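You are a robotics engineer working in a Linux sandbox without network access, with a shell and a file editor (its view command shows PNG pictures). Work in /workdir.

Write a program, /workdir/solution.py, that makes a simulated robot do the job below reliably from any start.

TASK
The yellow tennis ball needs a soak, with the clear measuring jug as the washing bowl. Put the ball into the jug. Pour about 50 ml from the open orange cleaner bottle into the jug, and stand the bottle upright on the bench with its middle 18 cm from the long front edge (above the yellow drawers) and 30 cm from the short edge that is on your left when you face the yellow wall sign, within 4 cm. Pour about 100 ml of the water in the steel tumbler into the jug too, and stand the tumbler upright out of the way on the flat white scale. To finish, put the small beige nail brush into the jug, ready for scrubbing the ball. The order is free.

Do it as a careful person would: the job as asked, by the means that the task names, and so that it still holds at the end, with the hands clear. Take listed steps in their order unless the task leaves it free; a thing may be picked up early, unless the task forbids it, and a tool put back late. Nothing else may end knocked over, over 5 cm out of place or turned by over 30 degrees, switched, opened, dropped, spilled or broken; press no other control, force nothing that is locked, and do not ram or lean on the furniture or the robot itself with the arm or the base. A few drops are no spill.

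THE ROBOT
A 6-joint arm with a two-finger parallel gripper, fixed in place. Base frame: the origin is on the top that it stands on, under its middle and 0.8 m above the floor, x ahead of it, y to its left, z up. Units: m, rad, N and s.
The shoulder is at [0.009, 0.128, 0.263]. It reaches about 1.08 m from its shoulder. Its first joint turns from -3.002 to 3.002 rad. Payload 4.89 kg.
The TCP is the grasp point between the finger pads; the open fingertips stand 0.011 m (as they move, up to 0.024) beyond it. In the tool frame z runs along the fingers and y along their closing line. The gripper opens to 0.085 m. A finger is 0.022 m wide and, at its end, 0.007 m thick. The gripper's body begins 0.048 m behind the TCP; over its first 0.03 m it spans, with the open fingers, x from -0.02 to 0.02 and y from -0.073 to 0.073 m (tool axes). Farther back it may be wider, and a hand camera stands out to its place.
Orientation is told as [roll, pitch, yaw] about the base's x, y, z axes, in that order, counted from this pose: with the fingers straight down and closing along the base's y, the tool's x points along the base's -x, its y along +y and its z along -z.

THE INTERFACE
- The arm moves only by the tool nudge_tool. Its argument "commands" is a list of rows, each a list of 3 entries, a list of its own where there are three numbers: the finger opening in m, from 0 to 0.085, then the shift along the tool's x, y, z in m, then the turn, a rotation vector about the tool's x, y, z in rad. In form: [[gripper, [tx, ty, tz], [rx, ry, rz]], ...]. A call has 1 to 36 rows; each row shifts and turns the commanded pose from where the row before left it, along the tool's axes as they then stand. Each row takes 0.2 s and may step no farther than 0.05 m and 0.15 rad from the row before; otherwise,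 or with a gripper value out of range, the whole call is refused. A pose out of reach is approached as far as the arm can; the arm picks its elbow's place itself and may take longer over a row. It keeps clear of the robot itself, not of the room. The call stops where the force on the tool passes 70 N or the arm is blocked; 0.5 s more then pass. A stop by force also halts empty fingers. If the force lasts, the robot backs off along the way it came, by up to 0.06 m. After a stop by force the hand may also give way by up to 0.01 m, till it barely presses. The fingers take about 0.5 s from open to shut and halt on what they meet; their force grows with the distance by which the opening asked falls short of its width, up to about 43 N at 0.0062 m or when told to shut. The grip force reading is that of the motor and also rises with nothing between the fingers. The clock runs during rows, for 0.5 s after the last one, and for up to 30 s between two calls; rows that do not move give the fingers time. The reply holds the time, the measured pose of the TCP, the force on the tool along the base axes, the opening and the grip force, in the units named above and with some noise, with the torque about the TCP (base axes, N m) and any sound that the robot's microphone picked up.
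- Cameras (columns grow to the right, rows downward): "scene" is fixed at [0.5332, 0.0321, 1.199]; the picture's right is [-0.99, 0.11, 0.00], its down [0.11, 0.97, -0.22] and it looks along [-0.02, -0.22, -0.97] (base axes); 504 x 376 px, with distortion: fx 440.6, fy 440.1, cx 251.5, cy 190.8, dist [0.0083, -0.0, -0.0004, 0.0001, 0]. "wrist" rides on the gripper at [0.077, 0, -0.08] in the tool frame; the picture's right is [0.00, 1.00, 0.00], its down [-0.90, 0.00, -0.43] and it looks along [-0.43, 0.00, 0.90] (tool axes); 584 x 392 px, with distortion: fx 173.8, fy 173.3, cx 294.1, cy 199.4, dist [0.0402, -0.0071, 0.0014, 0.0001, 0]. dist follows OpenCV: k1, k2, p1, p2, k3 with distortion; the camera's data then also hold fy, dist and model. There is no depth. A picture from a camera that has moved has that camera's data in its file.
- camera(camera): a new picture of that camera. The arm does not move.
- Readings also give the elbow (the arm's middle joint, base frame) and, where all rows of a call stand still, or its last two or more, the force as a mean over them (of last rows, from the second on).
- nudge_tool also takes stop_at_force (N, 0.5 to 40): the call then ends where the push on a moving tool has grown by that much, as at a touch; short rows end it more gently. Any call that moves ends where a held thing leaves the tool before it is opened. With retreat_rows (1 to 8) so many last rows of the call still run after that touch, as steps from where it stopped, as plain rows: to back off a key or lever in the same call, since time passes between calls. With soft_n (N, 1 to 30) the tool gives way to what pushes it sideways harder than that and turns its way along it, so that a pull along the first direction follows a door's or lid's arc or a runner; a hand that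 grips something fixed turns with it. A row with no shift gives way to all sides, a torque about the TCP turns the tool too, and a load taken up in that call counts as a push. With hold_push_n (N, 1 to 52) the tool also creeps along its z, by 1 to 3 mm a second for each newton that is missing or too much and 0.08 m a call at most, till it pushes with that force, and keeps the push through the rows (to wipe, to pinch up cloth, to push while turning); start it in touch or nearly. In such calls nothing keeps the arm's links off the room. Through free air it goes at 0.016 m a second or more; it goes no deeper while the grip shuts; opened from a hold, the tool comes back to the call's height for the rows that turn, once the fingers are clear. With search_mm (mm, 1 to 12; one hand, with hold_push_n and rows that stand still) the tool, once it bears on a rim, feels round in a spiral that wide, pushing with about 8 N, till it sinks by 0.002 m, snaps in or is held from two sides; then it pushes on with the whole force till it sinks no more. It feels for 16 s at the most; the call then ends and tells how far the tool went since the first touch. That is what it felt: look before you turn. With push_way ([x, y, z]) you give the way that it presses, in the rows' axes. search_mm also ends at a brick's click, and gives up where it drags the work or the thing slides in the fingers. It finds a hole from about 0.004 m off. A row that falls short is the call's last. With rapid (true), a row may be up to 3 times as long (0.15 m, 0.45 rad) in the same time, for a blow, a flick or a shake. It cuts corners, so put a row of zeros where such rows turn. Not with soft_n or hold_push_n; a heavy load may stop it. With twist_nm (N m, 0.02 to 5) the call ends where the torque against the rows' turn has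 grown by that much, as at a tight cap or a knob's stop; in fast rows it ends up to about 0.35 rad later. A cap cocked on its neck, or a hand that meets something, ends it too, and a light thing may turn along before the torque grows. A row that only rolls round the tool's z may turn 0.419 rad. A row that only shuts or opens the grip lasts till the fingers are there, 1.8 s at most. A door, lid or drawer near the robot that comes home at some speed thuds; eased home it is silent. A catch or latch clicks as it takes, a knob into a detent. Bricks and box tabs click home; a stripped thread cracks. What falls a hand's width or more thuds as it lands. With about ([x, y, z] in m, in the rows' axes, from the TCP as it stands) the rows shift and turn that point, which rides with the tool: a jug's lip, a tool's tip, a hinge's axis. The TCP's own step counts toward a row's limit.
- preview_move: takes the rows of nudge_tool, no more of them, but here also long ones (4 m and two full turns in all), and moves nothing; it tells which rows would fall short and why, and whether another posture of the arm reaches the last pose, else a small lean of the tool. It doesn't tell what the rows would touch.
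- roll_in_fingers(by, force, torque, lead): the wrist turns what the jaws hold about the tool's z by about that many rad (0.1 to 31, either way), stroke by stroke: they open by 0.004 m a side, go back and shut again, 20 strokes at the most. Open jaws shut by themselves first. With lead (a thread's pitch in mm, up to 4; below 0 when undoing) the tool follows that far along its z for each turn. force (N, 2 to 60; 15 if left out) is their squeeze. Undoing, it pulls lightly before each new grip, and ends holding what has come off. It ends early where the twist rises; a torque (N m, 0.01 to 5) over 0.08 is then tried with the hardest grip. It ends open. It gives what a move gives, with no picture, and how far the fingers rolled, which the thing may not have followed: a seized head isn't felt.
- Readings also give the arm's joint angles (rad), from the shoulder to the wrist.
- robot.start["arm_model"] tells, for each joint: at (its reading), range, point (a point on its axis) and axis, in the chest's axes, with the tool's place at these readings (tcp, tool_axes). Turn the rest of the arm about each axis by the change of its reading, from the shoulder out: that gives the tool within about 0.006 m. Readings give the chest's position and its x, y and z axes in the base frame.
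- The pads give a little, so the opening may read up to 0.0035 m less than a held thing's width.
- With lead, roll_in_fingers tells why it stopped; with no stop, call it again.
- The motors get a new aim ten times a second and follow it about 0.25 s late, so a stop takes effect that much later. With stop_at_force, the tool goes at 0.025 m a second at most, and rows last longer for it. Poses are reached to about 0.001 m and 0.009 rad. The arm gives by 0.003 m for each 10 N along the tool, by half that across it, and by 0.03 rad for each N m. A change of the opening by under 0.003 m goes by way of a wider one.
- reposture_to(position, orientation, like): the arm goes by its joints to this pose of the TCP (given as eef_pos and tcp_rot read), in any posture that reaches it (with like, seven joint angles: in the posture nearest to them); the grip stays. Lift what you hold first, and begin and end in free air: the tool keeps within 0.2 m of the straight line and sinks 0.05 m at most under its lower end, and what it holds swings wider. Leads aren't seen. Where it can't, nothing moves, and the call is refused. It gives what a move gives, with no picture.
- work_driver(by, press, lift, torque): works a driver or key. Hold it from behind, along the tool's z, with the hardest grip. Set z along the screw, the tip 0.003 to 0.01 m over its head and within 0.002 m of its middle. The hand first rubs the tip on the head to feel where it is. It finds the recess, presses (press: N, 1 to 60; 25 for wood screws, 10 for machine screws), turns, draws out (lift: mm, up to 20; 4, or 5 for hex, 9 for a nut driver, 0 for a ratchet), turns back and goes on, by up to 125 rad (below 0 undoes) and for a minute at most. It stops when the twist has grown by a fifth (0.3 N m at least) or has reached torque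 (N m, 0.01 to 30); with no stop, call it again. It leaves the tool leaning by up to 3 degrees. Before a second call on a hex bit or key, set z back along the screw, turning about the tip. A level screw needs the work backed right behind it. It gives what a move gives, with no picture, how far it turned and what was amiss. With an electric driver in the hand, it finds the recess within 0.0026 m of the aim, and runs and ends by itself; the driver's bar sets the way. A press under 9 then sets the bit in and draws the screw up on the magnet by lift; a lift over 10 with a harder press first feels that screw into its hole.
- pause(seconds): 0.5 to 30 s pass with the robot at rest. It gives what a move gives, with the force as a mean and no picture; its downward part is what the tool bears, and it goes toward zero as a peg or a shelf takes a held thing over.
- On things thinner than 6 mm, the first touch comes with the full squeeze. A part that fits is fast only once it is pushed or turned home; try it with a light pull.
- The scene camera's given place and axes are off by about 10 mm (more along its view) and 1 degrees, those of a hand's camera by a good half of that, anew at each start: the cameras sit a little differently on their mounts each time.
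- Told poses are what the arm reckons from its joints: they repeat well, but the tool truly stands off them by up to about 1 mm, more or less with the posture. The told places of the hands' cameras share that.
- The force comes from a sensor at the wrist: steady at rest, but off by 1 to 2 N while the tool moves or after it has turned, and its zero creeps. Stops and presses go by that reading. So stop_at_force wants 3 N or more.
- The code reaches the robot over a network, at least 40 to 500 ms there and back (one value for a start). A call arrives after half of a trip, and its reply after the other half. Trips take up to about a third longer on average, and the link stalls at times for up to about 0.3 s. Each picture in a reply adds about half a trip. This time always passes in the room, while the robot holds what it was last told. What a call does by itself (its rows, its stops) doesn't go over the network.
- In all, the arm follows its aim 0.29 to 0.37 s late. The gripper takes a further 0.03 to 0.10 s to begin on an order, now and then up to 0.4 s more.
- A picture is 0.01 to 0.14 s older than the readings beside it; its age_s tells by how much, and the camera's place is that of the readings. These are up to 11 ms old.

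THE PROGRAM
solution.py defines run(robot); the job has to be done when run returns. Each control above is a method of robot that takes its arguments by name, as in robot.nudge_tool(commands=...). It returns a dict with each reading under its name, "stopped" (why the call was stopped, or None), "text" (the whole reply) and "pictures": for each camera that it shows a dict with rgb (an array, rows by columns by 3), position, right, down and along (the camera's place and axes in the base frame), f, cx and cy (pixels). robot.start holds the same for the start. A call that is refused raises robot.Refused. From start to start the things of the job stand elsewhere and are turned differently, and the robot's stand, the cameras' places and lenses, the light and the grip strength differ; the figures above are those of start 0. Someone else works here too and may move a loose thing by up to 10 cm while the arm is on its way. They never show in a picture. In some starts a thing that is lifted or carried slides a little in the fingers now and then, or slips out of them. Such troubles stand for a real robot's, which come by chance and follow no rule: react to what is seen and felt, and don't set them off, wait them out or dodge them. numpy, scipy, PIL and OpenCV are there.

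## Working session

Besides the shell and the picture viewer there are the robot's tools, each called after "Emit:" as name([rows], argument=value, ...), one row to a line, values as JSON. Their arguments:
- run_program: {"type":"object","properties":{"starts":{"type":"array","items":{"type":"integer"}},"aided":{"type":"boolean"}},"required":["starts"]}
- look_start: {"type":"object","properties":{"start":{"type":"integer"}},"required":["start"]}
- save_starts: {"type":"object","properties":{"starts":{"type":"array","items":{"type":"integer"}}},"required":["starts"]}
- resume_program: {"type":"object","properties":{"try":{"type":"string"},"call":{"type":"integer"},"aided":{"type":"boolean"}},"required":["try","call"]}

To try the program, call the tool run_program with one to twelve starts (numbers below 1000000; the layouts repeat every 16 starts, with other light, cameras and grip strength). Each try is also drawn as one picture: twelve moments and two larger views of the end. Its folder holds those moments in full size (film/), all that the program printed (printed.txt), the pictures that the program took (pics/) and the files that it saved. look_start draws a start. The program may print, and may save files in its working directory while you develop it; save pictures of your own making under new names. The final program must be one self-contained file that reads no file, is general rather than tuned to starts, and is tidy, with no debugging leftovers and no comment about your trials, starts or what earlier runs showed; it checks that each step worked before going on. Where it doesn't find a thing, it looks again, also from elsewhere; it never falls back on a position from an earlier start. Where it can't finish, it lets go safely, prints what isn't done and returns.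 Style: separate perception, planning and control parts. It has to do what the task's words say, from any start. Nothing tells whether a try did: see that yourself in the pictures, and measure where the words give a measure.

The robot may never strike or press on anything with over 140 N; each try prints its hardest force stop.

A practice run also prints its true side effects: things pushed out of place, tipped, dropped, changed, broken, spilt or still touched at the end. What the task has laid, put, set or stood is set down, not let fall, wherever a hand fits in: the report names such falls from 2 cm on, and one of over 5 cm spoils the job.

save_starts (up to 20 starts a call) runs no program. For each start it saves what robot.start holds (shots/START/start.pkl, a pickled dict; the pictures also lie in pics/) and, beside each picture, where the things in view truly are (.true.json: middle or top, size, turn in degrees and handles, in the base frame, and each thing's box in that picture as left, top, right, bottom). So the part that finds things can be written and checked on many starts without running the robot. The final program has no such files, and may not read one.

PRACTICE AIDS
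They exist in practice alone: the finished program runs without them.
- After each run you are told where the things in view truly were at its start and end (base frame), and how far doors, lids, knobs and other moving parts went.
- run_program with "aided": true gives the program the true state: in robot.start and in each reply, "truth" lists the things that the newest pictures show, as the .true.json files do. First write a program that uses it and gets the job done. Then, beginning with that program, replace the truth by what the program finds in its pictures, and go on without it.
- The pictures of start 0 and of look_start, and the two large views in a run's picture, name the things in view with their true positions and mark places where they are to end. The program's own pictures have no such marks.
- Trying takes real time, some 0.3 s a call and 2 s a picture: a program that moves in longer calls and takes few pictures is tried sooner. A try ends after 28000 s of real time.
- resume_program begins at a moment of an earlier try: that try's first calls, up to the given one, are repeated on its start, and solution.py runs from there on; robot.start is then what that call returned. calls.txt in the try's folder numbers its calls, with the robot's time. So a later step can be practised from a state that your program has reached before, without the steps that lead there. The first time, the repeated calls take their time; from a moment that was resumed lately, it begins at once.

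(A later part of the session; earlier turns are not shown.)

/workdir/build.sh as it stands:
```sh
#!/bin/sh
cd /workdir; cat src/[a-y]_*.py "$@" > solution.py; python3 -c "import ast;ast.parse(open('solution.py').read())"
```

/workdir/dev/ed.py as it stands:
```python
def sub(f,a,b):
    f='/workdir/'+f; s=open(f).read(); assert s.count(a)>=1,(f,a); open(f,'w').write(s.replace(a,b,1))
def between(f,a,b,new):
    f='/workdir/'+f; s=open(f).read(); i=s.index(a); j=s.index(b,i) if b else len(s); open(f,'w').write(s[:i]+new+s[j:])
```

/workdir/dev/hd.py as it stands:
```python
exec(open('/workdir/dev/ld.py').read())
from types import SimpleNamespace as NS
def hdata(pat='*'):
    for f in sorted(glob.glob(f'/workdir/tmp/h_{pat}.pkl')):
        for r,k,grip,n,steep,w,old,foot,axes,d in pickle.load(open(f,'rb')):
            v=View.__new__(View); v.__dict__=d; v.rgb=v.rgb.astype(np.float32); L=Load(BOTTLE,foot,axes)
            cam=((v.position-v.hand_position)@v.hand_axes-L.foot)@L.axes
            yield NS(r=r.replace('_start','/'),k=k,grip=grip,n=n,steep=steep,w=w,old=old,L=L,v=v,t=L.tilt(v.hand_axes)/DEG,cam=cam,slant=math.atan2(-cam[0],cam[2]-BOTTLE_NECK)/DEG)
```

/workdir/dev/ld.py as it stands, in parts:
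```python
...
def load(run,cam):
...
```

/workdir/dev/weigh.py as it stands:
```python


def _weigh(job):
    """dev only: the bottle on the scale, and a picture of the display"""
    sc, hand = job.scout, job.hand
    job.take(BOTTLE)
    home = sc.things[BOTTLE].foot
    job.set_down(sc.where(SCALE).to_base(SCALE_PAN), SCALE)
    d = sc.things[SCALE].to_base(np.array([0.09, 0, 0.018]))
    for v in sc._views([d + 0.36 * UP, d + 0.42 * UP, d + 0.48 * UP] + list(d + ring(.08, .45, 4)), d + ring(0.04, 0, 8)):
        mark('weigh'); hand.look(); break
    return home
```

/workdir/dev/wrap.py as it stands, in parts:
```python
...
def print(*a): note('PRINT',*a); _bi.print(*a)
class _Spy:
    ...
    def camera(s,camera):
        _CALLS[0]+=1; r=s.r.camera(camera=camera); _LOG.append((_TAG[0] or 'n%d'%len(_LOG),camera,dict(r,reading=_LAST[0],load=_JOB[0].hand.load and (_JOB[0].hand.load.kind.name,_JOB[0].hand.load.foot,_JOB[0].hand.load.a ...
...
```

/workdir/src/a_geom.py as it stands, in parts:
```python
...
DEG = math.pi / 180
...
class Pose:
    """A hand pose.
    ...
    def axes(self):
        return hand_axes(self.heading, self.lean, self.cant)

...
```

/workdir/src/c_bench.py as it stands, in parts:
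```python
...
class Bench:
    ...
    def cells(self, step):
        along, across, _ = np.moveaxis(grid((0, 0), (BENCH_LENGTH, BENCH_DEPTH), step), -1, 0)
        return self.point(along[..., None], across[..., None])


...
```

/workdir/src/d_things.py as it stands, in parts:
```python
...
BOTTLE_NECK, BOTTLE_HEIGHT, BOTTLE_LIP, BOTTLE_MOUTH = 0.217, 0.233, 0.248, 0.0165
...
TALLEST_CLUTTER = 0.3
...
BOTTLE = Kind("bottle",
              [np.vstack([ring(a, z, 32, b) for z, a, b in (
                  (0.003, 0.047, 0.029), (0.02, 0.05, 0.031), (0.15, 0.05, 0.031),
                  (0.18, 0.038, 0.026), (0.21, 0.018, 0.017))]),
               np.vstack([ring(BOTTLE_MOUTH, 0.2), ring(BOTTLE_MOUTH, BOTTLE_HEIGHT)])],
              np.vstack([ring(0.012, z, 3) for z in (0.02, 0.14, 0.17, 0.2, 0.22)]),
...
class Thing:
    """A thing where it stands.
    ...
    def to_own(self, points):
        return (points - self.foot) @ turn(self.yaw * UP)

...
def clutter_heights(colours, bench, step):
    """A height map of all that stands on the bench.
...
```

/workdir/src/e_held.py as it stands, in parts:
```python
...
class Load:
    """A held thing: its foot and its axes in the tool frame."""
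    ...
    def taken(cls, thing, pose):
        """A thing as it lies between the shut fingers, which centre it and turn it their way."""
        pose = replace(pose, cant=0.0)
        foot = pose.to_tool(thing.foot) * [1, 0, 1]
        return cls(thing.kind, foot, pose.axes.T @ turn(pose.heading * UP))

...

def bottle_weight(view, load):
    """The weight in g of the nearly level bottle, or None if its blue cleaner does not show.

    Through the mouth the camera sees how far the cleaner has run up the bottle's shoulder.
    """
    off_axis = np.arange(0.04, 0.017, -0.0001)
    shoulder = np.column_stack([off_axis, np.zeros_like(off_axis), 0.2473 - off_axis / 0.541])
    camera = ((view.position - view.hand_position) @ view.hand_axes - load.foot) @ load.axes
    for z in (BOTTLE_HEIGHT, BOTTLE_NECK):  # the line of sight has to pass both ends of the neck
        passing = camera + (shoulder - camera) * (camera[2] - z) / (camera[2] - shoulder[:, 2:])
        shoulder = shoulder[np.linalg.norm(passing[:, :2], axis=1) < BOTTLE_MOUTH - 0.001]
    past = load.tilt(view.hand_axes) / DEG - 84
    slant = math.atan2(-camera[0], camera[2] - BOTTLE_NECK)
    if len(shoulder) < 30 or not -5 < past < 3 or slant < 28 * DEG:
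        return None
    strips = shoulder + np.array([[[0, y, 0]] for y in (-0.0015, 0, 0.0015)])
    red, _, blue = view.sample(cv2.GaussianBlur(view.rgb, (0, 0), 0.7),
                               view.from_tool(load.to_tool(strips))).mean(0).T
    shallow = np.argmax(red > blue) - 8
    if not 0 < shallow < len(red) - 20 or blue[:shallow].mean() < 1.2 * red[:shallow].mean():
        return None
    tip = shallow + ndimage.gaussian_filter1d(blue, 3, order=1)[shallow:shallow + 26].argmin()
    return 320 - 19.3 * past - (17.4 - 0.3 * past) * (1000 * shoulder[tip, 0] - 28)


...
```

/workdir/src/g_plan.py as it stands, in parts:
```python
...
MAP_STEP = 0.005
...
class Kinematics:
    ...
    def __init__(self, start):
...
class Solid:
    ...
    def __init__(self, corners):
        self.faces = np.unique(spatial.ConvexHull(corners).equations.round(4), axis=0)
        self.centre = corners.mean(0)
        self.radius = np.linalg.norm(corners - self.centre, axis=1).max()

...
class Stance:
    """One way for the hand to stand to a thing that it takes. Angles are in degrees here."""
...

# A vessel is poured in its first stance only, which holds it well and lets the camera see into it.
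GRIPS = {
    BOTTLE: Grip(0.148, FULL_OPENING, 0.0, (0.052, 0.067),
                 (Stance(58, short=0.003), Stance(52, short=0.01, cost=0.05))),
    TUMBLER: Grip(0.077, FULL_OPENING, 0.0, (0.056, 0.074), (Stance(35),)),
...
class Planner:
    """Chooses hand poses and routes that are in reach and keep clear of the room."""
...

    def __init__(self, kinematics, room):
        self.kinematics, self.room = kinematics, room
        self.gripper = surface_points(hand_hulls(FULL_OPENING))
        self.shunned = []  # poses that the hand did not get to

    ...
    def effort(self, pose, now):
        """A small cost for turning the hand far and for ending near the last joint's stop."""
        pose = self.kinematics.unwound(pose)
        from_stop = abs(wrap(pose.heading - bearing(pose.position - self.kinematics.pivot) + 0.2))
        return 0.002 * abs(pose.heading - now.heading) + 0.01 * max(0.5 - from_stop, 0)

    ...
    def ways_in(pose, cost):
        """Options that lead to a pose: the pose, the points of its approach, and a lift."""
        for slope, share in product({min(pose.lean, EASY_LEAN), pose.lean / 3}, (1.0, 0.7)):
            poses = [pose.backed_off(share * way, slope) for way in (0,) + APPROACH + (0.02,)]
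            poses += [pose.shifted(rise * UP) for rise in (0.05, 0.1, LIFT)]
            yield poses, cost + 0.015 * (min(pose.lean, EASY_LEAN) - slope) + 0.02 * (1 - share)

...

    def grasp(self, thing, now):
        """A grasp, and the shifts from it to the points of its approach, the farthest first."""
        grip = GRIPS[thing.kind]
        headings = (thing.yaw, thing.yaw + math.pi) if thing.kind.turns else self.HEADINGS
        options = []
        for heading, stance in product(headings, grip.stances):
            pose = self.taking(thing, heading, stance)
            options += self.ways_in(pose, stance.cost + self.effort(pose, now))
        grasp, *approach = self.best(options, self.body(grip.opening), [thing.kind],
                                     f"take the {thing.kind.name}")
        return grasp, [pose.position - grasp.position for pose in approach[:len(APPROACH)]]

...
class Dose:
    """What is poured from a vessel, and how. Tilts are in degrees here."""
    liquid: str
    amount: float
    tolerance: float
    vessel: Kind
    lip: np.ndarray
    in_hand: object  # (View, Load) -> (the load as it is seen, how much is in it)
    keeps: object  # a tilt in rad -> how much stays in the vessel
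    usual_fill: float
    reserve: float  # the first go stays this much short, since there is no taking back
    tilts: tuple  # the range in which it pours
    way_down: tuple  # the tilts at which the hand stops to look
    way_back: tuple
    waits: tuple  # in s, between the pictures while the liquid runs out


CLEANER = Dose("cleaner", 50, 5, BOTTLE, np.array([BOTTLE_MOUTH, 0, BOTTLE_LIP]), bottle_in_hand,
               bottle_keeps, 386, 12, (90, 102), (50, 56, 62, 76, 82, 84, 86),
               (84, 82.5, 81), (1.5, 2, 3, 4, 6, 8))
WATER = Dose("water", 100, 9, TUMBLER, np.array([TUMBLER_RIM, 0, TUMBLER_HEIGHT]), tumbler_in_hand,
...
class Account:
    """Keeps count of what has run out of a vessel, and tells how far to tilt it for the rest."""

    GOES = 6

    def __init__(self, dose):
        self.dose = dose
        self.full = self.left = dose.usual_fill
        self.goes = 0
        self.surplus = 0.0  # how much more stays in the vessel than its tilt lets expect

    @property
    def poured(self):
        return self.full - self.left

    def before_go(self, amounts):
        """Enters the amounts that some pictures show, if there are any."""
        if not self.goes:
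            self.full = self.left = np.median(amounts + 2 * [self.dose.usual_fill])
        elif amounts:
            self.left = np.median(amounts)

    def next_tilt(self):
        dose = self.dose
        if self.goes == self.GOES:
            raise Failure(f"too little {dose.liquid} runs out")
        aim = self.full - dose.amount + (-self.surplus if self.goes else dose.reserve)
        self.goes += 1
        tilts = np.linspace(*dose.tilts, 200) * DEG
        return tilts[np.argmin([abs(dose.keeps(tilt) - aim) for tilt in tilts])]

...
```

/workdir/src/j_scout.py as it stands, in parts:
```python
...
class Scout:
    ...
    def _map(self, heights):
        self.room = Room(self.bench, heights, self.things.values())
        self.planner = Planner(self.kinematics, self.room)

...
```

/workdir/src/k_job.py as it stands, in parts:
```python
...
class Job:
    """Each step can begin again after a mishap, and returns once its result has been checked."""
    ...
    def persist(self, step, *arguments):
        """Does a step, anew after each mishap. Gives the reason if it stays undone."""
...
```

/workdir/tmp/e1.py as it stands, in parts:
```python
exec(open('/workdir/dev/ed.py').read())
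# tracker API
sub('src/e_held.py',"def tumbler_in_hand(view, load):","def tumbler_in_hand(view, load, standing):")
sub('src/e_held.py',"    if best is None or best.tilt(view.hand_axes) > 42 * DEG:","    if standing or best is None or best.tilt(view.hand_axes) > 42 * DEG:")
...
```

```bash
cd /workdir && cat dev/t_mc.py dev/t_mc3.py; cat dev/ld.py; cat src/j_scout.py; sed -n 1,80p src/b_view.py
```

```text
exec(open('/workdir/dev/t_plan.py').read().split("if __name__")[0])
def case(seed):
    global P,now
    rng=np.random.default_rng(seed); r=SURV[seed%len(SURV)]
    T,b,h=layout(r); th={k:truething(T,k) for k in KINDS}; room=Room(b,h,th.values())
    mk=[BOTTLE,BOTTLE,TUMBLER,JUG,JUG,BALL,BRUSH,BRUSH][rng.integers(8)]
    for _ in range(200):
        t=replace(th[mk],foot=th[mk].foot+rng.uniform(.04,.1)*level(rng.uniform(0,7)),yaw=th[mk].yaw+rng.uniform(-.5,.5))
        pts=surface_points(t.hulls()); 
        if room.distances(pts,[mk]).min()>.02 and b.from_front(pts).min()>.01: break
    th[mk]=t; room.note(t)
    P=Planner(kin,room); now=Pose(np.array([.3,0,.45]),math.pi,0.4); s='%d %s moved %s to %s'%(seed,r[-2:],mk.name,t.foot[:2].round(2)); low=[]
    try:
      for k,dose in ((BOTTLE,CLEANER),(TUMBLER,WATER),(BALL,0),(BRUSH,0)):
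        t=th[k]; g,ap=P.grasp(t,now); body=P.body(GRIPS[k].opening); c=P.clearance([g]+[g.shifted(x) for x in ap],body,[k]); go(g.shifted(ap[0]),body)
        if c<.006: low.append('grasp %s %.0f'%(k.name,c*1e3))
        if k is BOTTLE and abs(g.lean/DEG-58)>1: low.append('lean %.0f'%(g.lean/DEG))
        L=Load.taken(t,g); room.forget(k); now=g.shifted(.17*UP); body=P.body(.06,L)
        if dose:
            p=Pour.plan(P,dose,L,th[JUG],now); z=go(p.pose(L,0),body); pl=b.point(.3,.18) if k is BOTTLE else th[SCALE].to_base(SCALE_PAN)
            c=P.clearance([p.pose(L,x) for x in np.linspace(0,dose.tilts[1],7)*DEG],body,[JUG])
            if c<.006: low.append('pour %s %.0f'%(k.name,c*1e3))
            d,cl=P.set_down(L,pl,now,None if k is BOTTLE else SCALE); z2=go(d.shifted(.17*UP),body); now=d.shifted(cl); room.note(Thing(k,pl,d.heading))
            c=P.clearance([d],P.body(.085,L),[SCALE])
            if c<.006: low.append('set %s %.0f'%(k.name,c*1e3))
        else:
            d=P.release(L,th[JUG],now); z=go(d.shifted(.12*UP),body)
    except Failure as e: low.append('FAIL %s (%s)'%(e,k.name))
    print(s,*low,sep=' | ',flush=True) if low else print('ok',flush=True)
if __name__=='__main__':
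    for seed in (range(int(sys.argv[1]),int(sys.argv[2])) if len(sys.argv)==3 else map(int,sys.argv[2:])): case(seed)
exec(open('/workdir/dev/t_plan.py').read().split("if __name__")[0])
LAY={}
def case(seed):
    global P,now
    rng=np.random.default_rng(seed); r=SURV[seed%len(SURV)]
    if r not in LAY:
        T,b,h=layout(r); th={k:truething(T,k) for k in KINDS}; LAY[r]=th,b,Room(b,h,th.values())
    th,b,room=LAY[r]; mk=BOTTLE
    for _ in range(200):
        t=replace(th[mk],foot=th[mk].foot+rng.uniform(.04,.1)*level(rng.uniform(0,7)),yaw=th[mk].yaw+rng.uniform(-.5,.5))
        pts=surface_points(t.hulls())
        if room.distances(pts,[mk]).min()>.02 and b.from_front(pts).min()>.01: break
    P=Planner(kin,room); now=Pose(np.array([.3,0,.45]),math.pi,0.4); s=''; t0=time.time()
    try:
        for n in range(3):
            room.note(t); g,ap=P.grasp(t,now); c=P.clearance([g]+[g.shifted(x) for x in ap],P.body(.085),[BOTTLE]); s+=' | h%.0f l%.0f c%.0f'%(g.heading/DEG,g.lean/DEG,c*1e3)
            if g.lean>57*DEG: break
            L=Load.taken(t,g); room.forget(BOTTLE); now=g.shifted(.17*UP); d,cl=P.set_down(L,t.foot,now,None); go(d.shifted(.17*UP),P.body(.06,L)); now=d.shifted(cl); t=Thing(BOTTLE,d.to_base(L.foot),d.heading)
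    except Failure as e: s+=' FAIL %s'%e
    if n or 'FAIL' in s or c<.004: print(seed,r[-2:],s,'%.1fs'%(time.time()-t0),flush=True)
for seed in range(int(sys.argv[1]),int(sys.argv[2])): case(seed)
import sys,pickle,glob,json,time
from PIL import Image
for _f in sorted(glob.glob('/workdir/src/[a-y]_*.py')): exec(compile(open(_f).read(),_f,'exec'))
def rpy(r): return Rotation.from_euler('xyz',r).as_matrix()@np.diag([-1.,1,-1])
def mkcam(r):
    x=pickle.load(open(f'/workdir/runs/{r}/log.pkl','rb'))[0][2]; rd=x['reading']
    cam=Camera(x['pictures']['wrist'],np.array(rd['eef_pos']),rpy(rd['tcp_rot'])); C=pickle.load(open(f'/workdir/runs/{r}/cal.pkl','rb')); cam.mount_error=C[0]; return cam,C
def mkview(pic,cam,rd): return View(pic,cam,rd['gripper_width'])
def load(run,cam):
    V={}; T={}
    for tag,c,r in pickle.load(open(f'/workdir/runs/{run}/log.pkl','rb')):
        for t in r.get('truth') or []: T.setdefault(t['name'],t)
        if c=='wrist':
            v=mkview(r['pictures'][c],cam,r.get('reading')); v.truth={t['name']:t for t in r.get('truth') or []}; v.reading=r.get('reading'); v.tag=tag
            k=tag
            while k in V: k+="'"
            V[k]=v
    return V,T,cam
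def save(ims,cols=3,scale=1,out='/workdir/tmp/a.png',names=None):
    L=[]
    for k,i in enumerate(ims):
        i=np.clip(i,0,255).astype(np.uint8)
        if i.ndim==2: i=np.dstack([i]*3)
        if scale!=1: i=cv2.resize(i,None,fx=scale,fy=scale,interpolation=cv2.INTER_AREA if scale<1 else cv2.INTER_CUBIC)
        i=np.ascontiguousarray(i)
        if names: cv2.putText(i,str(names[k]),(4,14),0,0.5,(255,255,0))
        L.append(i)
    h=max(i.shape[0] for i in L); w=max(i.shape[1] for i in L)
    W=np.zeros((h*(-(-len(L)//cols)),w*cols,3),np.uint8)
    for k,i in enumerate(L): W[(k//cols)*h:(k//cols)*h+i.shape[0],(k%cols)*w:(k%cols)*w+i.shape[1]]=i
    Image.fromarray(W).save(out)
SURV=[f'013_start{i}' for i in range(12)]+[f'014_start{i}' for i in (13,14,15)]
def benchframe(T):
    b=T['cleaning bench top']; yaw=(b['yaw']-90)*DEG; return at_height(b['top'],0),level(yaw),level(yaw+math.pi/2)
def loadcal(r):
    V,T,cam=load(r); C=pickle.load(open('/workdir/tmp/cal.pkl','rb'))[r]; cam.mount_error=C[0]; b=Bench(C[1],C[2])
    for v in V.values(): v.update()
    return V,T,b
def truething(T,k):
    n={'ball':'tennis ball','brush':'nail brush','bottle':'cleaner bottle','tumbler':'steel tumbler','jug':'measuring jug','scale':'kitchen scale pan'}[k.name]
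    t=T[n]; p=at_height(t.get('centre') or t['top'],0); y=t['yaw']*DEG
    if k.name=='jug': p=p-0.015*level(y)
    if k.name=='scale': y-=math.pi/2; p=p+0.018*level(y)
    return Thing(k,p,y)
def loadrun(r):
    cam,C=mkcam(r)
    V,T,_=load(r,cam); return V,T,Bench(C[1],C[2])
def draw(im,px,col=(0,255,0),s=1):
    for p in np.atleast_2d(px):
        q=np.round((p+0.5)*s-0.5).astype(int)
        if 0<=q[0]<im.shape[1] and 0<=q[1]<im.shape[0]: im[q[1],q[0]]=col
    return im
def big(im,s): return cv2.resize(np.asarray(im,np.float32),None,fx=s,fy=s,interpolation=cv2.INTER_CUBIC)
KN={k.name:k for k in KINDS}
def loadlog(r):
    """list of views by picture number, with the load the program believed in"""
    cam,C=mkcam(r); V=[]
    for tag,c,x in pickle.load(open(f'/workdir/runs/{r}/log.pkl','rb')):
        v=mkview(x['pictures'][c],cam,x['reading']); v.truth={t['name']:t for t in x.get('truth') or []}; v.reading=x['reading']; v.tag=tag
        v.load=x.get('load') and Load(KN[x['load'][0]],*x['load'][1:])
        if v.load: v.clear&=v.uncovered(v.load.hulls(),10)
        V.append(v)
    return V,Bench(C[1],C[2])
def trueload(v,kind):
    n={'bottle':'cleaner bottle','tumbler':'steel tumbler','ball':'tennis ball','brush':'nail brush'}[kind.name]; t=v.truth.get(n)
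    return t and {k:t[k] for k in ('centre','tilt','yaw')}


# ======================================================================================
# The job: looking around
# ======================================================================================

KINDS = (BOTTLE, JUG, TUMBLER, SCALE, BALL, BRUSH)
LEAST_MATCH = 0.25
SAME_PLACE = 0.008
# Camera spots: along the bench from the arm, inward from the front edge, and high.
SURVEY_SPOTS = ((0.25, 0.48, 0.5), (0.52, 0.5, 0.55), (0.78, 0.42, 0.48), (0.85, 0.17, 0.45),
                (0.75, -0.1, 0.48), (0.55, 0.18, 0.55), (0.5, -0.14, 0.5), (0.25, -0.1, 0.5),
                (0.27, 0.18, 0.47))


class Scout:
    """Takes the hand's camera round, and keeps track of where everything is."""

    def __init__(self, hand):
        self.hand, self.kinematics = hand, hand.kinematics
        self.bench = self.room = self.planner = None
        self.things = {}  # where each thing was last known to be
        self.in_doubt = set(KINDS)
        self.false_alarms = Counter()  # how often each was doubted, and found where it had been

    def survey(self):
        """Finds the bench, the camera's mount, the things and the clutter."""
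        views, front, offset = self._first_look()
        left = np.cross(front, UP)
        self.bench = Bench(offset * front + (BENCH_LENGTH - 0.1) * left, front)
        self._map(np.full(self.bench.cells(MAP_STEP).shape[:2], TALLEST_CLUTTER / 1.1))
        for shift in (np.zeros(3), 0.07 * left + 0.04 * UP, 0.07 * front - 0.05 * left):
            views += self._tour(shift)
            try:
                rough = find_bench(views, front, offset)
                calibrate_mount(self.hand.camera, views, rough)
                self.bench = find_bench(views, rough.front, rough.corner @ rough.front)
                break
            except Failure as failure:
                print(f"Looking again, since {failure}.")
        else:
            raise Failure("the bench could not be measured")
        colours = [Colours(view, self.bench) for view in views]
        for kind in KINDS:
            self._search(kind, colours)
        self._map(clutter_heights(colours, self.bench, MAP_STEP))

    def _first_look(self):
        """Views from high above the start, turning until the front edge is in sight."""
        hand = self.hand
        views = [hand.look()]
        wrist = -self.kinematics.hand_length * UP
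        place, heading = at_height(hand.pose.to_base(wrist), 0.68), hand.pose.heading
        for spin in (0, 0.8, 1.6, 2.4):
            hand.move(Pose.putting(wrist, place, heading + spin, CAMERA_PITCH), FREE, pivot=wrist)
            views.append(hand.look())
            with suppress(Failure):
                return views, *find_front_edge(views)
        raise Failure("the bench's front edge is not in sight")

    def _map(self, heights):
        self.room = Room(self.bench, heights, self.things.values())
        self.planner = Planner(self.kinematics, self.room)

    def _tour(self, shift):
        """Views of the whole bench."""
        bench, pivot = self.bench, self.kinematics.pivot
        spots = [bench.point(bench.from_left(pivot) - along, inward) + z * UP + shift
                 for along, inward, z in SURVEY_SPOTS]
        cells = bench.cells(0.05).reshape(-1, 3)
        reach = np.linalg.norm((cells - pivot)[:, :2], axis=1)
        return list(self._views(spots, cells[(reach > 0.15) & (reach < 1.25)]))

    def _views(self, spots, targets):
        """Views of the target points from those of the camera spots that are in reach."""
        hand = self.hand
        view = hand.look()
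        for spot in spots:
            with suppress(NoRoom, Blocked):
                hand.travel(self.planner.look(spot, targets, view, hand.pose, hand.load),
                            self.planner)
                yield hand.look()

    def _search(self, kind, colours):
        if not colours:
            return
        thing = find_thing(kind, colours, self.bench.cells(0.01))
        scale = self.things.get(SCALE)
        if kind in GRIPS and scale and (np.abs(scale.to_own(thing.foot)[:2]) < 0.08).all():
            thing = Finder(kind, colours).refine(
                replace(thing, foot=at_height(thing.foot, SCALE_SIZE[2])))
        if (thing.match or 0) > LEAST_MATCH:
            self.note(thing)

    def note(self, thing):
        self.things[thing.kind] = thing
        self.in_doubt.discard(thing.kind)
        self.room.note(thing)

    def lose(self, kind, place):
        """Notes that a thing has left the hand somewhere above a place."""
        self.things[kind] = Thing(kind, at_height(place, 0))
        self.in_doubt.add(kind)

    def where(self, kind):
        """A thing where it stands. One in doubt is looked for nearby, then all over the bench."""
        if kind not in self.in_doubt:
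            return self.things[kind]
        last = self.things.get(kind)
        for attempt in range(0 if last else 1, 3):
            if attempt == 0:
                targets = np.vstack([ring(0.15, z, 8) for z in (0, 0.1)])
                views = self._views(last.foot + ring(0.15, 0.47, 5), last.foot + targets)
            else:
                views = self._tour(0.06 * level(attempt * math.pi))
            self._search(kind, [Colours(view, self.bench) for view in views])
            if kind not in self.in_doubt:
                if last and distance(last.foot, self.things[kind].foot) < SAME_PLACE:
                    self.false_alarms[kind] += 1
                return self.things[kind]
        raise Failure(f"the {kind.name} is not to be seen")

    def watch(self, kind, view=None):
        """Follows a thing by a new picture, and tells whether enough of it is in sight for that.

        It is a mishap if it is not where it was.
        """
        thing = self.things[kind]
        finder = Finder(kind, [Colours(view or self.hand.look(), self.bench)],
                        filled_jug_likeness if kind is JUG else None)
        seen = finder.refine(thing)
        if seen.match is None:
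            return False
        rival = finder.search(thing.foot + grid((-0.12, -0.12), (0.12, 0.12), 0.01), 1)
        leeway = 1 + self.false_alarms[kind]
        if (seen.match < max(kind.faintest, 0.6 * (rival.match or 0)) / leeway
                or distance(seen.foot, thing.foot) > SAME_PLACE * leeway):
            self.in_doubt.add(kind)
            raise Mishap(f"the {kind.name} does not show where it was")
        self.note(replace(seen, foot=(thing.foot + seen.foot) / 2,
                          yaw=thing.yaw + (seen.yaw - thing.yaw) / 3))
        return True

    def visit(self, kind, height):
        """Looks at a thing from above, or from beside that where a load would hide it."""
        foot, hand = self.where(kind).foot, self.hand
        spots = sorted(foot + ring(0.18 if hand.load else 0.06, height + 0.05, 6),
                       key=lambda spot: distance(spot, hand.position))
        spots = spots if hand.load else [foot + height * UP] + spots
        for view in self._views(spots, foot + ring(0.1, 0.05, 12)):
            if self.watch(kind, view):
                return Colours(view, self.bench)
        raise NoRoom(f"there is no room to look at the {kind.name}")

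    def shows_in_jug(self, likeness, z):
        colours = self.visit(JUG, 0.4)
        return area_in_jug(self.things[JUG], colours, likeness, z) > 6e-4


# ======================================================================================
# Perception: pictures
# ======================================================================================

def hand_hulls(opening):
    """Corner points, in the tool frame, of convex bodies that together hold the gripper."""
    def slab(half_x, outline):
        return np.array([[x, y, z] for x in (-half_x, half_x) for y, z in outline])

    pad = opening / 2
    tip = 0.025 - 0.014 * (opening / FULL_OPENING) ** 3
    finger = slab(0.011, [(pad, tip), (pad + 0.008, tip), (pad + 0.015, tip - 0.04),
                          (pad, tip - 0.04)])
    outer_link = slab(0.014, [(pad + 0.002, tip - 0.04), (pad + 0.032, tip - 0.046),
                              (0.069, -0.078), (0.069, -0.094), (0.02, -0.094)])
    inner_link = slab(0.02, [(pad + 0.001, tip - 0.041), (pad + 0.014, tip - 0.041),
                             (0.02, -0.08), (0.006, -0.074)])
    palm = np.vstack([slab(0.02, [(-0.025, -0.051), (0.025, -0.051)]),
                      ring(0.039, -0.066, 12), ring(0.039, -0.14, 12)])
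    sides = [finger, outer_link, inner_link]
    return sides + [hull * [1, -1, 1] for hull in sides] + [palm]


def told_place(picture):
    """The position and the axes of a picture's camera, as the robot tells them."""
    left, _, right = np.linalg.svd(np.column_stack(
        [picture["right"], picture["down"], picture["along"]]))
    return np.array(picture["position"], float), left @ right


class Camera:
    """The hand's camera. Its true place on the mount is found from the pictures."""

    def __init__(self, picture, hand_position, hand_axes_):
        position, axes = told_place(picture)
        self.hand_offset = (hand_position - position) @ axes  # the hand, in the camera's frame
        self.hand_turn = axes.T @ hand_axes_
        self.mount_error = np.zeros(6)  # a shift and a turn along the camera's own axes
        self.bench_colour = np.full(3, 128, np.float32)


class View:
    """One picture of the hand's camera, with the hand pose that goes with it."""

    def __init__(self, picture, camera, opening):
        self.camera = camera
        self.rgb = np.asarray(picture["rgb"], np.float32)
        self.told_position, self.told_axes = told_place(picture)
        self.hand_position = self.told_position + self.told_axes @ camera.hand_offset
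        self.hand_axes = self.told_axes @ camera.hand_turn
        self.focal = np.array([picture["f"], picture.get("fy", picture["f"])])
        self.centre = np.array([picture["cx"], picture["cy"]])
        self.distortion = np.array(picture.get("dist", np.zeros(5)), float)
        self.opening = opening
        self.update()

    def update(self):
        """Takes over the present estimate of the mount."""
        self.place(self.camera.mount_error)
        self.clear = self.uncovered(hand_hulls(self.opening))

    def place(self, mount_error):
        self.position = self.told_position + self.told_axes @ mount_error[:3]
        self.axes = self.told_axes @ turn(mount_error[3:])

    def uncovered(self, tool_hulls, margin=5):
        """The pixels that these bodies, which ride with the tool, leave free."""
        covered = np.zeros(self.rgb.shape[:2], np.uint8)
        for hull in tool_hulls:
            pairs = np.linspace(hull[:, None], hull[None, :], 5).reshape(-1, 3)
            points = self.from_tool(pairs)
            points = points[self.depth(points) > 0.006]
            if len(points) > 2:
                outline = cv2.convexHull(np.round(self.project(points)).astype(np.int32))
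                cv2.fillConvexPoly(covered, outline, 1)
        return cv2.dilate(covered, np.ones((2 * margin + 1,) * 2, np.uint8)) == 0

    def from_tool(self, tool_points):
```

```bash
cd /workdir && cat > tmp/e.py <<'E'
exec(open('/workdir/dev/ed.py').read())
sub('src/e_held.py','''def bottle_weight(view, load):''','''def neck_slant(load, camera):
    """How slantwise a camera, at a place in the tool frame, looks into the held bottle's neck."""
    x, _, z = load.to_own(camera)
    return math.atan2(-x, z - BOTTLE_NECK)


def bottle_weight(view, load):''')
sub('src/e_held.py','''    camera = ((view.position - view.hand_position) @ view.hand_axes - load.foot) @ load.axes
''','''    camera = load.to_own(view.in_tool)
''')
sub('src/e_held.py','''    slant = math.atan2(-camera[0], camera[2] - BOTTLE_NECK)
    if len(shoulder) < 30 or not -5 < past < 3 or slant < 28 * DEG:
''','''    if len(shoulder) < 30 or not -5 < past < 5.6 or neck_slant(load, view.in_tool) < 28 * DEG:
''')
sub('src/e_held.py','''    @property
    def grasp_point(self):
        """In the thing's own axes."""
        return -self.foot @ self.axes
''','''    def to_own(self, tool_points):
        return (tool_points - self.foot) @ self.axes

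    @property
    def grasp_point(self):
        return self.to_own(np.zeros(3))
''')
sub('src/b_view.py','''    def uncovered(self''','''    @property
    def in_tool(self):
        """The camera's place in the tool frame."""
        return (self.position - self.hand_position) @ self.hand_axes

    def uncovered(self''')
sub('src/g_plan.py','''# A vessel is poured in its first stance only, which holds it well and lets the camera see into it.
''','''# A vessel is not poured with less lean than in its first stance, since it would swing in the grip.
''')
sub('src/g_plan.py','''(Stance(58, short=0.003), Stance(52, short=0.01, cost=0.05))),''','''(Stance(58, short=0.003), Stance(61, short=0.002),
                  Stance(52, short=0.01, cost=0.03))),''')
sub('src/g_plan.py','''    def __init__(self, kinematics, room):
        self.kinematics, self.room = kinematics, room
''','''    def __init__(self, kinematics, room, camera):
        self.kinematics, self.room = kinematics, room
        self.camera = camera  # its place in the tool frame
''')
sub('src/g_plan.py','''    def grasp(self, thing, now):''','''    def blindness(self, thing, pose):
        """A cost for holding the bottle so that the camera sees little of what is in it."""
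        if thing.kind is not BOTTLE:
            return 0.0
        return 0.1 * abs(neck_slant(Load.taken(thing, pose), self.camera) - 40 * DEG)

    def grasp(self, thing, now):''')
sub('src/g_plan.py','''            options += self.ways_in(pose, stance.cost + self.effort(pose, now))
        grasp,''','''            options += self.ways_in(pose, stance.cost + self.blindness(thing, pose)
                                    + self.effort(pose, now))
        grasp,''')
sub('src/g_plan.py','''# the first go stays this much short, since there is no taking back''','''# the first go stays this much short, and later ones less and less''')
sub('src/g_plan.py','''386, 12, (90, 102), (50, 56, 62, 76, 82, 84, 86),
               (84, 82.5, 81), (1.5, 2, 3, 4, 6, 8))''','''386, 30, (90, 102), (50, 56, 62, 76, 82, 83, 84, 85, 86, 87, 88),
               (89, 88, 87, 86, 85, 84, 83), (1.5, 2, 3, 4, 6, 8))''')
sub('src/g_plan.py','GOES = 6','GOES = 8')
sub('src/g_plan.py','amounts + 2 * [self.dose.usual_fill]','amounts + [self.dose.usual_fill]')
sub('src/g_plan.py','''        aim = self.full - dose.amount + (-self.surplus if self.goes else dose.reserve)
''','''        reserve = dose.reserve * min(1 - self.poured / dose.amount, 1) ** 2
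        aim = self.full - dose.amount + reserve - self.surplus
''')
sub('src/j_scout.py','''        self._map(np.full(self.bench.cells(MAP_STEP).shape[:2], TALLEST_CLUTTER / 1.1))''','''        self._map(np.full(self.bench.cells(MAP_STEP).shape[:2], TALLEST_CLUTTER / 1.1), views[0])''')
sub('src/j_scout.py','''self._map(clutter_heights(colours, self.bench, MAP_STEP))''','''self._map(clutter_heights(colours, self.bench, MAP_STEP), views[0])''')
sub('src/j_scout.py','''    def _map(self, heights):''','''    def _map(self, heights, view):''')
sub('src/j_scout.py','''Planner(self.kinematics, self.room)''','''Planner(self.kinematics, self.room, view.in_tool)''')
E
python3 tmp/e.py; awk 'length>100' src/*.py; grep -n "update()" src/*.py; grep -n "Planner(" dev/t_plan.py dev/t_mc*.py dev/t_br*.py; sed -n 1,40p dev/t_plan.py; grep -n "CAMERA_IN_TOOL" src/*.py | head -3
```

```text
src/b_view.py:57:        self.update()
src/c_bench.py:185:            view.update()
dev/t_plan.py:16:    P=Planner(kin,room); now=Pose(np.array([.3,0,.45]),math.pi,0.4); s=r[-2:]
dev/t_mc.py:12:    P=Planner(kin,room); now=Pose(np.array([.3,0,.45]),math.pi,0.4); s='%d %s moved %s to %s'%(seed,r[-2:],mk.name,t.foot[:2].round(2)); low=[]
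dev/t_mc2.py:12:    room.note(t); P=Planner(kin,room); now=Pose(np.array([.3,0,.45]),math.pi,0.4)
dev/t_mc3.py:13:    P=Planner(kin,room); now=Pose(np.array([.3,0,.45]),math.pi,0.4); s=''; t0=time.time()
dev/t_br.py:4:P=Planner(kin,room); now=Pose(np.array([.3,0,.45]),math.pi,0.4); print(kin.pivot,kin.side_offset,kin.hand_length,kin.wrist_link)
dev/t_br2.py:4:P=Planner(kin,room)
dev/t_br3.py:4:P=Planner(kin,room); kin.ranges[2]=0.4,2.86
dev/t_br4.py:4:P=Planner(kin,room)
exec(open('/workdir/dev/ld.py').read())
import os
def layout(r):
    f='/workdir/tmp/lay_%s.pkl'%r
    if not os.path.exists(f):
        V,T,b=loadcal(r); C=[Colours(v,b) for v in V.values()]; pickle.dump((T,b.corner,b.front,clutter_heights(C,b,MAP_STEP)),open(f,'wb'))
    T,c,fr,h=pickle.load(open(f,'rb')); return T,Bench(c,fr),h
kin=Kinematics(pickle.load(open('/workdir/shots/0/start.pkl','rb')))
def go(goal,body):
    global now
    ps=P.route(now,goal,body); now=ps[-1][-1]; return ps[1][0].position[2]
if __name__=='__main__':
  for r in [SURV[int(i)] for i in sys.argv[1:]] or SURV:
    T,b,h=layout(r); t0=time.time()
    th={k:truething(T,k) for k in KINDS}; room=Room(b,h,th.values())
    P=Planner(kin,room); now=Pose(np.array([.3,0,.45]),math.pi,0.4); s=r[-2:]
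    try:
      for k,dose in ((BOTTLE,CLEANER),(TUMBLER,WATER),(BALL,0),(BRUSH,0)):
        t=th[k]; g,ap=P.grasp(t,now); body=P.body(GRIPS[k].opening); c=P.clearance([g]+[g.shifted(x) for x in ap],body,[k]); go(g.shifted(ap[0]),body)
        s+=' |%s %3.0f %2.0f %.0f %.0f c%2.0f'%(k.name[:2],g.heading/DEG,g.lean/DEG,g.cant/DEG,distance(g.position,t.foot)*1000,min(c*1000,99)); L=Load.taken(t,g); room.forget(k); now=g.shifted(.17*UP); body=P.body(.06,L)
        if dose:
            p=Pour.plan(P,dose,L,th[JUG],now); z=go(p.pose(L,0),body); pl=b.point(.3,.18) if k is BOTTLE else th[SCALE].to_base(SCALE_PAN)
            d,cl=P.set_down(L,pl,now,None if k is BOTTLE else SCALE); z2=go(d.shifted(.17*UP),body); s+=' p%3.0f %.2f s%3.0f c%2.0f %.2f'%(p.heading/DEG,z,d.heading/DEG,min(99,1000*P.clearance([d],P.body(.085),[SCALE])),z2); now=d.shifted(cl); room.note(Thing(k,pl,d.heading))
        else:
            d=P.release(L,th[JUG],now); z=go(d.shifted(.12*UP),body); s+=' r%3.0f %.2f'%(d.heading/DEG,z)
    except Failure as e: s+=' FAIL %s'%e
    print(s,'%.0fs'%(time.time()-t0),flush=True)
src/a_geom.py:24:CAMERA_IN_TOOL = np.array([0.077, 0.0, -0.08])
src/g_plan.py:343:            pose = Pose.putting(CAMERA_IN_TOOL, spot, heading, lean)
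```

```bash
cd /workdir && cat > tmp/e.py <<'E'
exec(open('/workdir/dev/ed.py').read())
sub('src/g_plan.py','''        """Enters the amounts that some pictures show, if there are any."""
        if not self.goes:
            self.full = self.left = np.median(amounts + [self.dose.usual_fill])
        elif amounts:
            self.left = np.median(amounts)
''','''        """Enters the amounts that the pictures of a new grip show, if there are any."""
        if self.goes:
            self.left = np.median(amounts + [self.left])
            self.surplus -= self.dose.reserve / 2
        else:
            self.full = self.left = np.median(amounts + [self.dose.usual_fill])
''')
E
python3 tmp/e.py; sed -i 's/Planner(kin,room)/Planner(kin,room,CAM)/' dev/t_plan.py dev/t_mc*.py dev/t_br*.py; sed -i 's/^import os$/import os\nCAM=np.array(eval(os.environ.get("CAM","[.077,0,-.08]")))/' dev/t_plan.py
cat > tmp/c.py <<'E'
exec(open('/workdir/dev/hd.py').read())
seen=set()
for d in hdata('0[23][781]*'):
    if d.r in seen: continue
    seen.add(d.r); c=d.v.in_tool; t=Thing(BOTTLE,np.zeros(3))
    sl=[neck_slant(Load.taken(t,Pose(np.array([-s,0,.148]),0,l*DEG)),c)/DEG for l,s in ((58,.003),(61,.002),(52,.01))]
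    print(d.r,(c*1e3).round(1),np.round(sl),'seen %.0f lean %.1f'%(d.slant,d.L.upright_lean/DEG))
E
python3 tmp/c.py
```

```text
027/12 [ 71.5  -0.4 -69.7] [40. 46. 35.] seen 44 lean 57.9
027/13 [ 76.8   3.9 -81.4] [39. 44. 33.] seen 30 lean 52.5
027/20 [ 73.7  -2.5 -81.5] [42. 47. 36.] seen 43 lean 57.6
027/23 [ 83.    0.8 -85.9] [34. 39. 28.] seen 35 lean 58.0
027/27 [ 72.2   3.6 -72.8] [41. 46. 35.] seen 42 lean 58.0
027/30 [ 74.7   5.4 -79.5] [40. 45. 34.] seen 42 lean 57.4
028/15 [ 80.2  -4.3 -88. ] [38. 42. 32.] seen 30 lean 53.9
028/17 [ 74.8   3.1 -85.1] [42. 47. 36.] seen 43 lean 58.0
028/18 [ 83.8  -0.9 -84.4] [33. 38. 27.] seen 34 lean 58.0
028/20 [ 73.5  -2.5 -81.5] [42. 47. 37.] seen 43 lean 57.6
028/21 [ 78.8  -2.3 -91.3] [40. 45. 34.] seen 40 lean 56.9
028/24 [ 77.1  -2.2 -90.4] [41. 46. 36.] seen 39 lean 56.5
028/26 [ 81.8   5.7 -87.1] [36. 41. 30.] seen 38 lean 58.0
028/9 [ 76.5   8.  -82.4] [39. 44. 34.] seen 34 lean 54.5
031/34 [ 78.7  -1.1 -77.6] [35. 40. 29.] seen 33 lean 56.9
031/36 [ 80.6   3.1 -84.3] [36. 41. 30.] seen 35 lean 56.7
031/40 [ 71.3  -1.1 -79.3] [44. 49. 38.] seen 48 lean 58.0
031/43 [ 76.3  -6.  -85.9] [41. 46. 35.] seen 41 lean 58.1
031/44 [ 79.    0.1 -75.2] [33. 39. 28.] seen 33 lean 56.0
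031/45 [ 79.7   1.8 -80. ] [35. 40. 29.] seen 37 lean 58.7
031/47 [ 82.1   2.4 -71. ] [27. 33. 21.] seen 22 lean 56.0
031/51 [ 79.5   4.4 -77.6] [34. 39. 28.] seen 37 lean 58.0
```

```bash
cd /workdir && export CAM="[.082,0,-.071]" OMP_NUM_THREADS=1 OPENBLAS_NUM_THREADS=1 && (timeout 550 python3 dev/t_plan.py > tmp/p1.txt 2>&1 & sed -i "s/abs(g.lean\/DEG-58)>1/g.lean\/DEG<57/" dev/t_mc.py; timeout 550 python3 dev/t_mc.py 0 60 > tmp/p2.txt 2>&1; wait); cut -c1-130 tmp/p1.txt; grep -c ok tmp/p2.txt; grep -v "^ok" tmp/p2.txt
```

```text
t0 |bo 270 58 0 3 c33 p270 0.34 s 60 c47 0.34 |tu  90 35 0 0 c49 p 90 0.27 s-40 c38 0.36 |ba  20 30 0 0 c40 r 20 0.21 |br 105  0 0
t1 |bo 282 61 0 2 c20 p310 0.34 s100 c11 0.34 |tu 150 35 0 0 c49 p150 0.27 s270 c42 0.30 |ba 230  0 0 0 c41 r230 0.21 |br 259  0 0
t2 |bo 215 61 0 2 c17 p240 0.34 s 70 c59 0.34 |tu  90 35 0 0 c49 p 90 0.27 s220 c32 0.30 |ba 200  0 0 0 c43 r200 0.21 |br 200 15 2
t3 |bo 192 61 0 2 c16 p270 0.34 s 60 c47 0.34 |tu 150 35 0 0 c49 p130 0.27 s-20 c21 0.27 |ba  20  0 0 0 c43 r 20 0.21 |br   6 15 -
t4 |bo 197 61 0 2 c17 p270 0.34 s 60 c48 0.34 |tu 240 35 0 0 c40 p240 0.27 s240 c41 0.27 |ba 240  0 0 0 c46 r240 0.21 |br 128 15 2
t5 |bo 298 61 0 2 c32 p300 0.34 s 60 c46 0.34 |tu  70 35 0 0 c47 p 70 0.27 s230 c42 0.30 |ba 270 45 0 0 c40 r270 0.21 |br 227 30 0
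t6 |bo 211 61 0 2 c17 p270 0.34 s 60 c44 0.34 |tu 230 35 0 0 c40 p230 0.27 s200 c23 0.27 |ba 200  0 0 0 c41 r200 0.21 |br 207  0 0
t7 |bo 183 61 0 2 c17 p100 0.34 s 60 c42 0.34 |tu 110 35 0 0 c45 p110 0.27 s230 c42 0.30 |ba 210  0 0 0 c43 r210 0.21 |br 125  0 0
t8 |bo 286 52 0 10 c31 p290 0.34 s 70 c58 0.34 |tu 210 35 0 0 c40 p210 0.27 s230 c42 0.27 |ba 230  0 0 0 c50 r230 0.21 |br 272 58 
t9 |bo  90 61 0 2 c41 p 90 0.34 s 60 c46 0.34 |tu 160 35 0 0 c49 p120 0.27 s230 c42 0.27 |ba 230  0 0 0 c44 r230 0.21 |br 217  0 0
10 |bo 270 58 0 3 c33 p270 0.34 s 70 c56 0.34 |tu 100 35 0 0 c49 p100 0.27 s-30 c22 0.27 |ba 120  0 0 0 c41 r120 0.21 |br  94  0 -
11 |bo 104 61 0 2 c12 p100 0.34 s 60 c43 0.34 |tu  90 35 0 0 c49 p 90 0.27 s230 c42 0.27 |ba 210  0 0 0 c42 r210 0.21 |br 174  0 0
13 |bo 270 58 0 3 c21 p270 0.34 s 60 c46 0.34 |tu 240 35 0 0 c13 p240 0.27 s240 c41 0.27 |ba 240  0 0 0 c41 r240 0.21 |br 227  0 0
14 |bo 270 58 0 3 c33 p270 0.34 s 70 c56 0.34 |tu 240 35 0 0 c43 p240 0.27 s240 c41 0.30 |ba  10  0 0 0 c24 r 20 0.21 |br  45  0 0
15 |bo 235 61 0 2 c17 p240 0.34 s 70 c33 0.34 |tu 230 35 0 0 c42 p230 0.27 s260 c40 0.30 |ba 260  0 0 0 c46 r260 0.21 |br 246 58 0
0
0 t0 moved brush to [ 0.46 -0.02] | set bottle -31 | set tumbler -28
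1 t1 moved jug to [0.63 0.59] | set bottle -30 | set tumbler -28
2 t2 moved brush to [ 0.41 -0.06] | set bottle -30 | set tumbler -28
3 t3 moved brush to [ 0.43 -0.1 ] | set bottle -30 | set tumbler -28
4 t4 moved ball to [0.64 0.07] | set bottle -30 | set tumbler -28
5 t5 moved ball to [0.86 0.06] | set bottle -30 | set tumbler -28
6 t6 moved jug to [ 0.72 -0.02] | grasp bottle 3 | set bottle -30 | set tumbler -28
7 t7 moved brush to [0.45 0.01] | set bottle -30 | set tumbler -28
8 t8 moved ball to [0.59 0.07] | lean 52 | set bottle -31 | set tumbler -28
9 t9 moved jug to [ 0.74 -0.1 ] | set bottle -31 | set tumbler -28
10 10 moved brush to [ 0.37 -0.08] | set bottle -31 | set tumbler -28
11 11 moved bottle to [ 0.63 -0.07] | grasp bottle 5 | set bottle -30 | set tumbler -28
12 13 moved jug to [0.78 0.06] | set bottle -31 | set tumbler -28
13 14 moved brush to [0.52 0.05] | set bottle -31 | set tumbler -28
14 15 moved bottle to [ 0.58 -0.04] | grasp bottle 4 | set bottle -30 | set tumbler -28
15 t0 moved brush to [ 0.44 -0.02] | set bottle -31 | set tumbler -28
16 t1 moved jug to [0.63 0.55] | set bottle -30 | set tumbler -28
17 t2 moved ball to [0.53 0.06] | set bottle -30 | set tumbler -28
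18 t3 moved brush to [ 0.45 -0.03] | set bottle -30 | set tumbler -28
19 t4 moved jug to [0.74 0.04] | set bottle -30 | set tumbler -28
20 t5 moved brush to [0.33 0.08] | set bottle -30 | set tumbler -28
21 t6 moved tumbler to [ 0.47 -0.02] | set bottle -30 | set tumbler -28
22 t7 moved brush to [0.48 0.01] | set bottle -30 | set tumbler -28
23 t8 moved bottle to [ 0.59 -0.03] | set bottle -30 | set tumbler -28
24 t9 moved jug to [ 0.73 -0.1 ] | set bottle -31 | set tumbler -28
25 10 moved jug to [ 0.72 -0.01] | set bottle -31 | set tumbler -28
26 11 moved brush to [0.65 0.09] | set bottle -30 | set tumbler -28
27 13 moved bottle to [ 0.64 -0.04] | set bottle -30 | set tumbler -28
28 14 moved ball to [ 0.66 -0.26] | set bottle -31 | set tumbler -28
29 15 moved brush to [ 0.29 -0.02] | set bottle -30 | set tumbler -28
30 t0 moved bottle to [ 0.65 -0.08] | set bottle -30 | set tumbler -28
31 t1 moved jug to [0.58 0.46] | set bottle -30 | set tumbler -28
32 t2 moved brush to [ 0.36 -0.06] | set bottle -30 | set tumbler -28
33 t3 moved brush to [ 0.42 -0.06] | set bottle -30 | set tumbler -28
34 t4 moved bottle to [ 0.64 -0.12] | set bottle -30 | set tumbler -28
35 t5 moved bottle to [ 0.63 -0.07] | set bottle -30 | set tumbler -28
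36 t6 moved jug to [ 0.83 -0.05] | set bottle -30 | set tumbler -28
37 t7 moved bottle to [ 0.6  -0.04] | set bottle -30 | set tumbler -28
38 t8 moved bottle to [ 0.59 -0.07] | set bottle -30 | set tumbler -28
39 t9 moved brush to [0.55 0.03] | set bottle -30 | set tumbler -28
40 10 moved jug to [ 0.8  -0.03] | set bottle -31 | set tumbler -28
41 11 moved ball to [0.86 0.09] | set bottle -30 | set tumbler -28
42 13 moved bottle to [ 0.64 -0.06] | set bottle -30 | set tumbler -28
43 14 moved jug to [ 0.76 -0.04] | set bottle -31 | set tumbler -28
44 15 moved ball to [0.47 0.07] | set bottle -30 | set tumbler -28
45 t0 moved brush to [ 0.43 -0.06] | set bottle -31 | set tumbler -28
46 t1 moved jug to [0.56 0.55] | set bottle -30 | set tumbler -28
47 t2 moved bottle to [ 0.61 -0.12] | set bottle -31 | set tumbler -28
48 t3 moved bottle to [ 0.66 -0.13] | lean 52 | set bottle -31 | set tumbler -28 | grasp brush 1
49 t4 moved bottle to [ 0.62 -0.03] | set bottle -30 | set tumbler -28
50 t5 moved brush to [ 0.21 -0.01] | set bottle -30 | set tumbler -28
51 t6 moved jug to [0.76 0.01] | set bottle -30 | set tumbler -28
52 t7 moved brush to [ 0.41 -0.08] | set bottle -30 | set tumbler -28
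53 t8 moved brush to [0.25 0.  ] | lean 52 | set bottle -31 | set tumbler -28
54 t9 moved tumbler to [0.34 0.09] | set bottle -30 | set tumbler -28
55 10 moved brush to [ 0.46 -0.01] | set bottle -31 | set tumbler -28
56 11 moved tumbler to [0.41 0.07] | set bottle -30 | set tumbler -28
57 13 moved bottle to [ 0.59 -0.04] | set bottle -30 | set tumbler -28
58 14 moved jug to [0.71 0.04] | set bottle -31 | set tumbler -28
59 15 moved brush to [0.3  0.04] | set bottle -30 | set tumbler -28
```

```bash
cd /workdir && sed -i 's/Stance(52, short=0.01, cost=0.03)/Stance(52, short=0.01, cost=0.05)/' src/g_plan.py && cat > dev/xw.py <<'E'

_pour0 = Job.pour
def _pour(self, dose):
    try: _pour0(self, dose)
    except Failure as e:
        if isinstance(e, Mishap) or dose is not CLEANER: raise
        print('FAILURE', e)
    if dose is CLEANER:
        self.persist(_weigh, self)
Job.pour = _pour
E
grep -n "class .*Exception\|class .*Failure\|class .*Mishap" src/*.py; ./build.sh dev/weigh.py dev/xw.py dev/wrap.py
```

```text
src/a_geom.py:28:class Failure(Exception):
src/a_geom.py:32:class NoRoom(Failure):
src/a_geom.py:36:class Mishap(Failure):
src/a_geom.py:40:class NoWay(NoRoom, Mishap):
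src/h_ctrl.py:11:class Slipped(Mishap):
src/h_ctrl.py:19:class Sagged(Mishap):
src/h_ctrl.py:23:class Blocked(Mishap):
```

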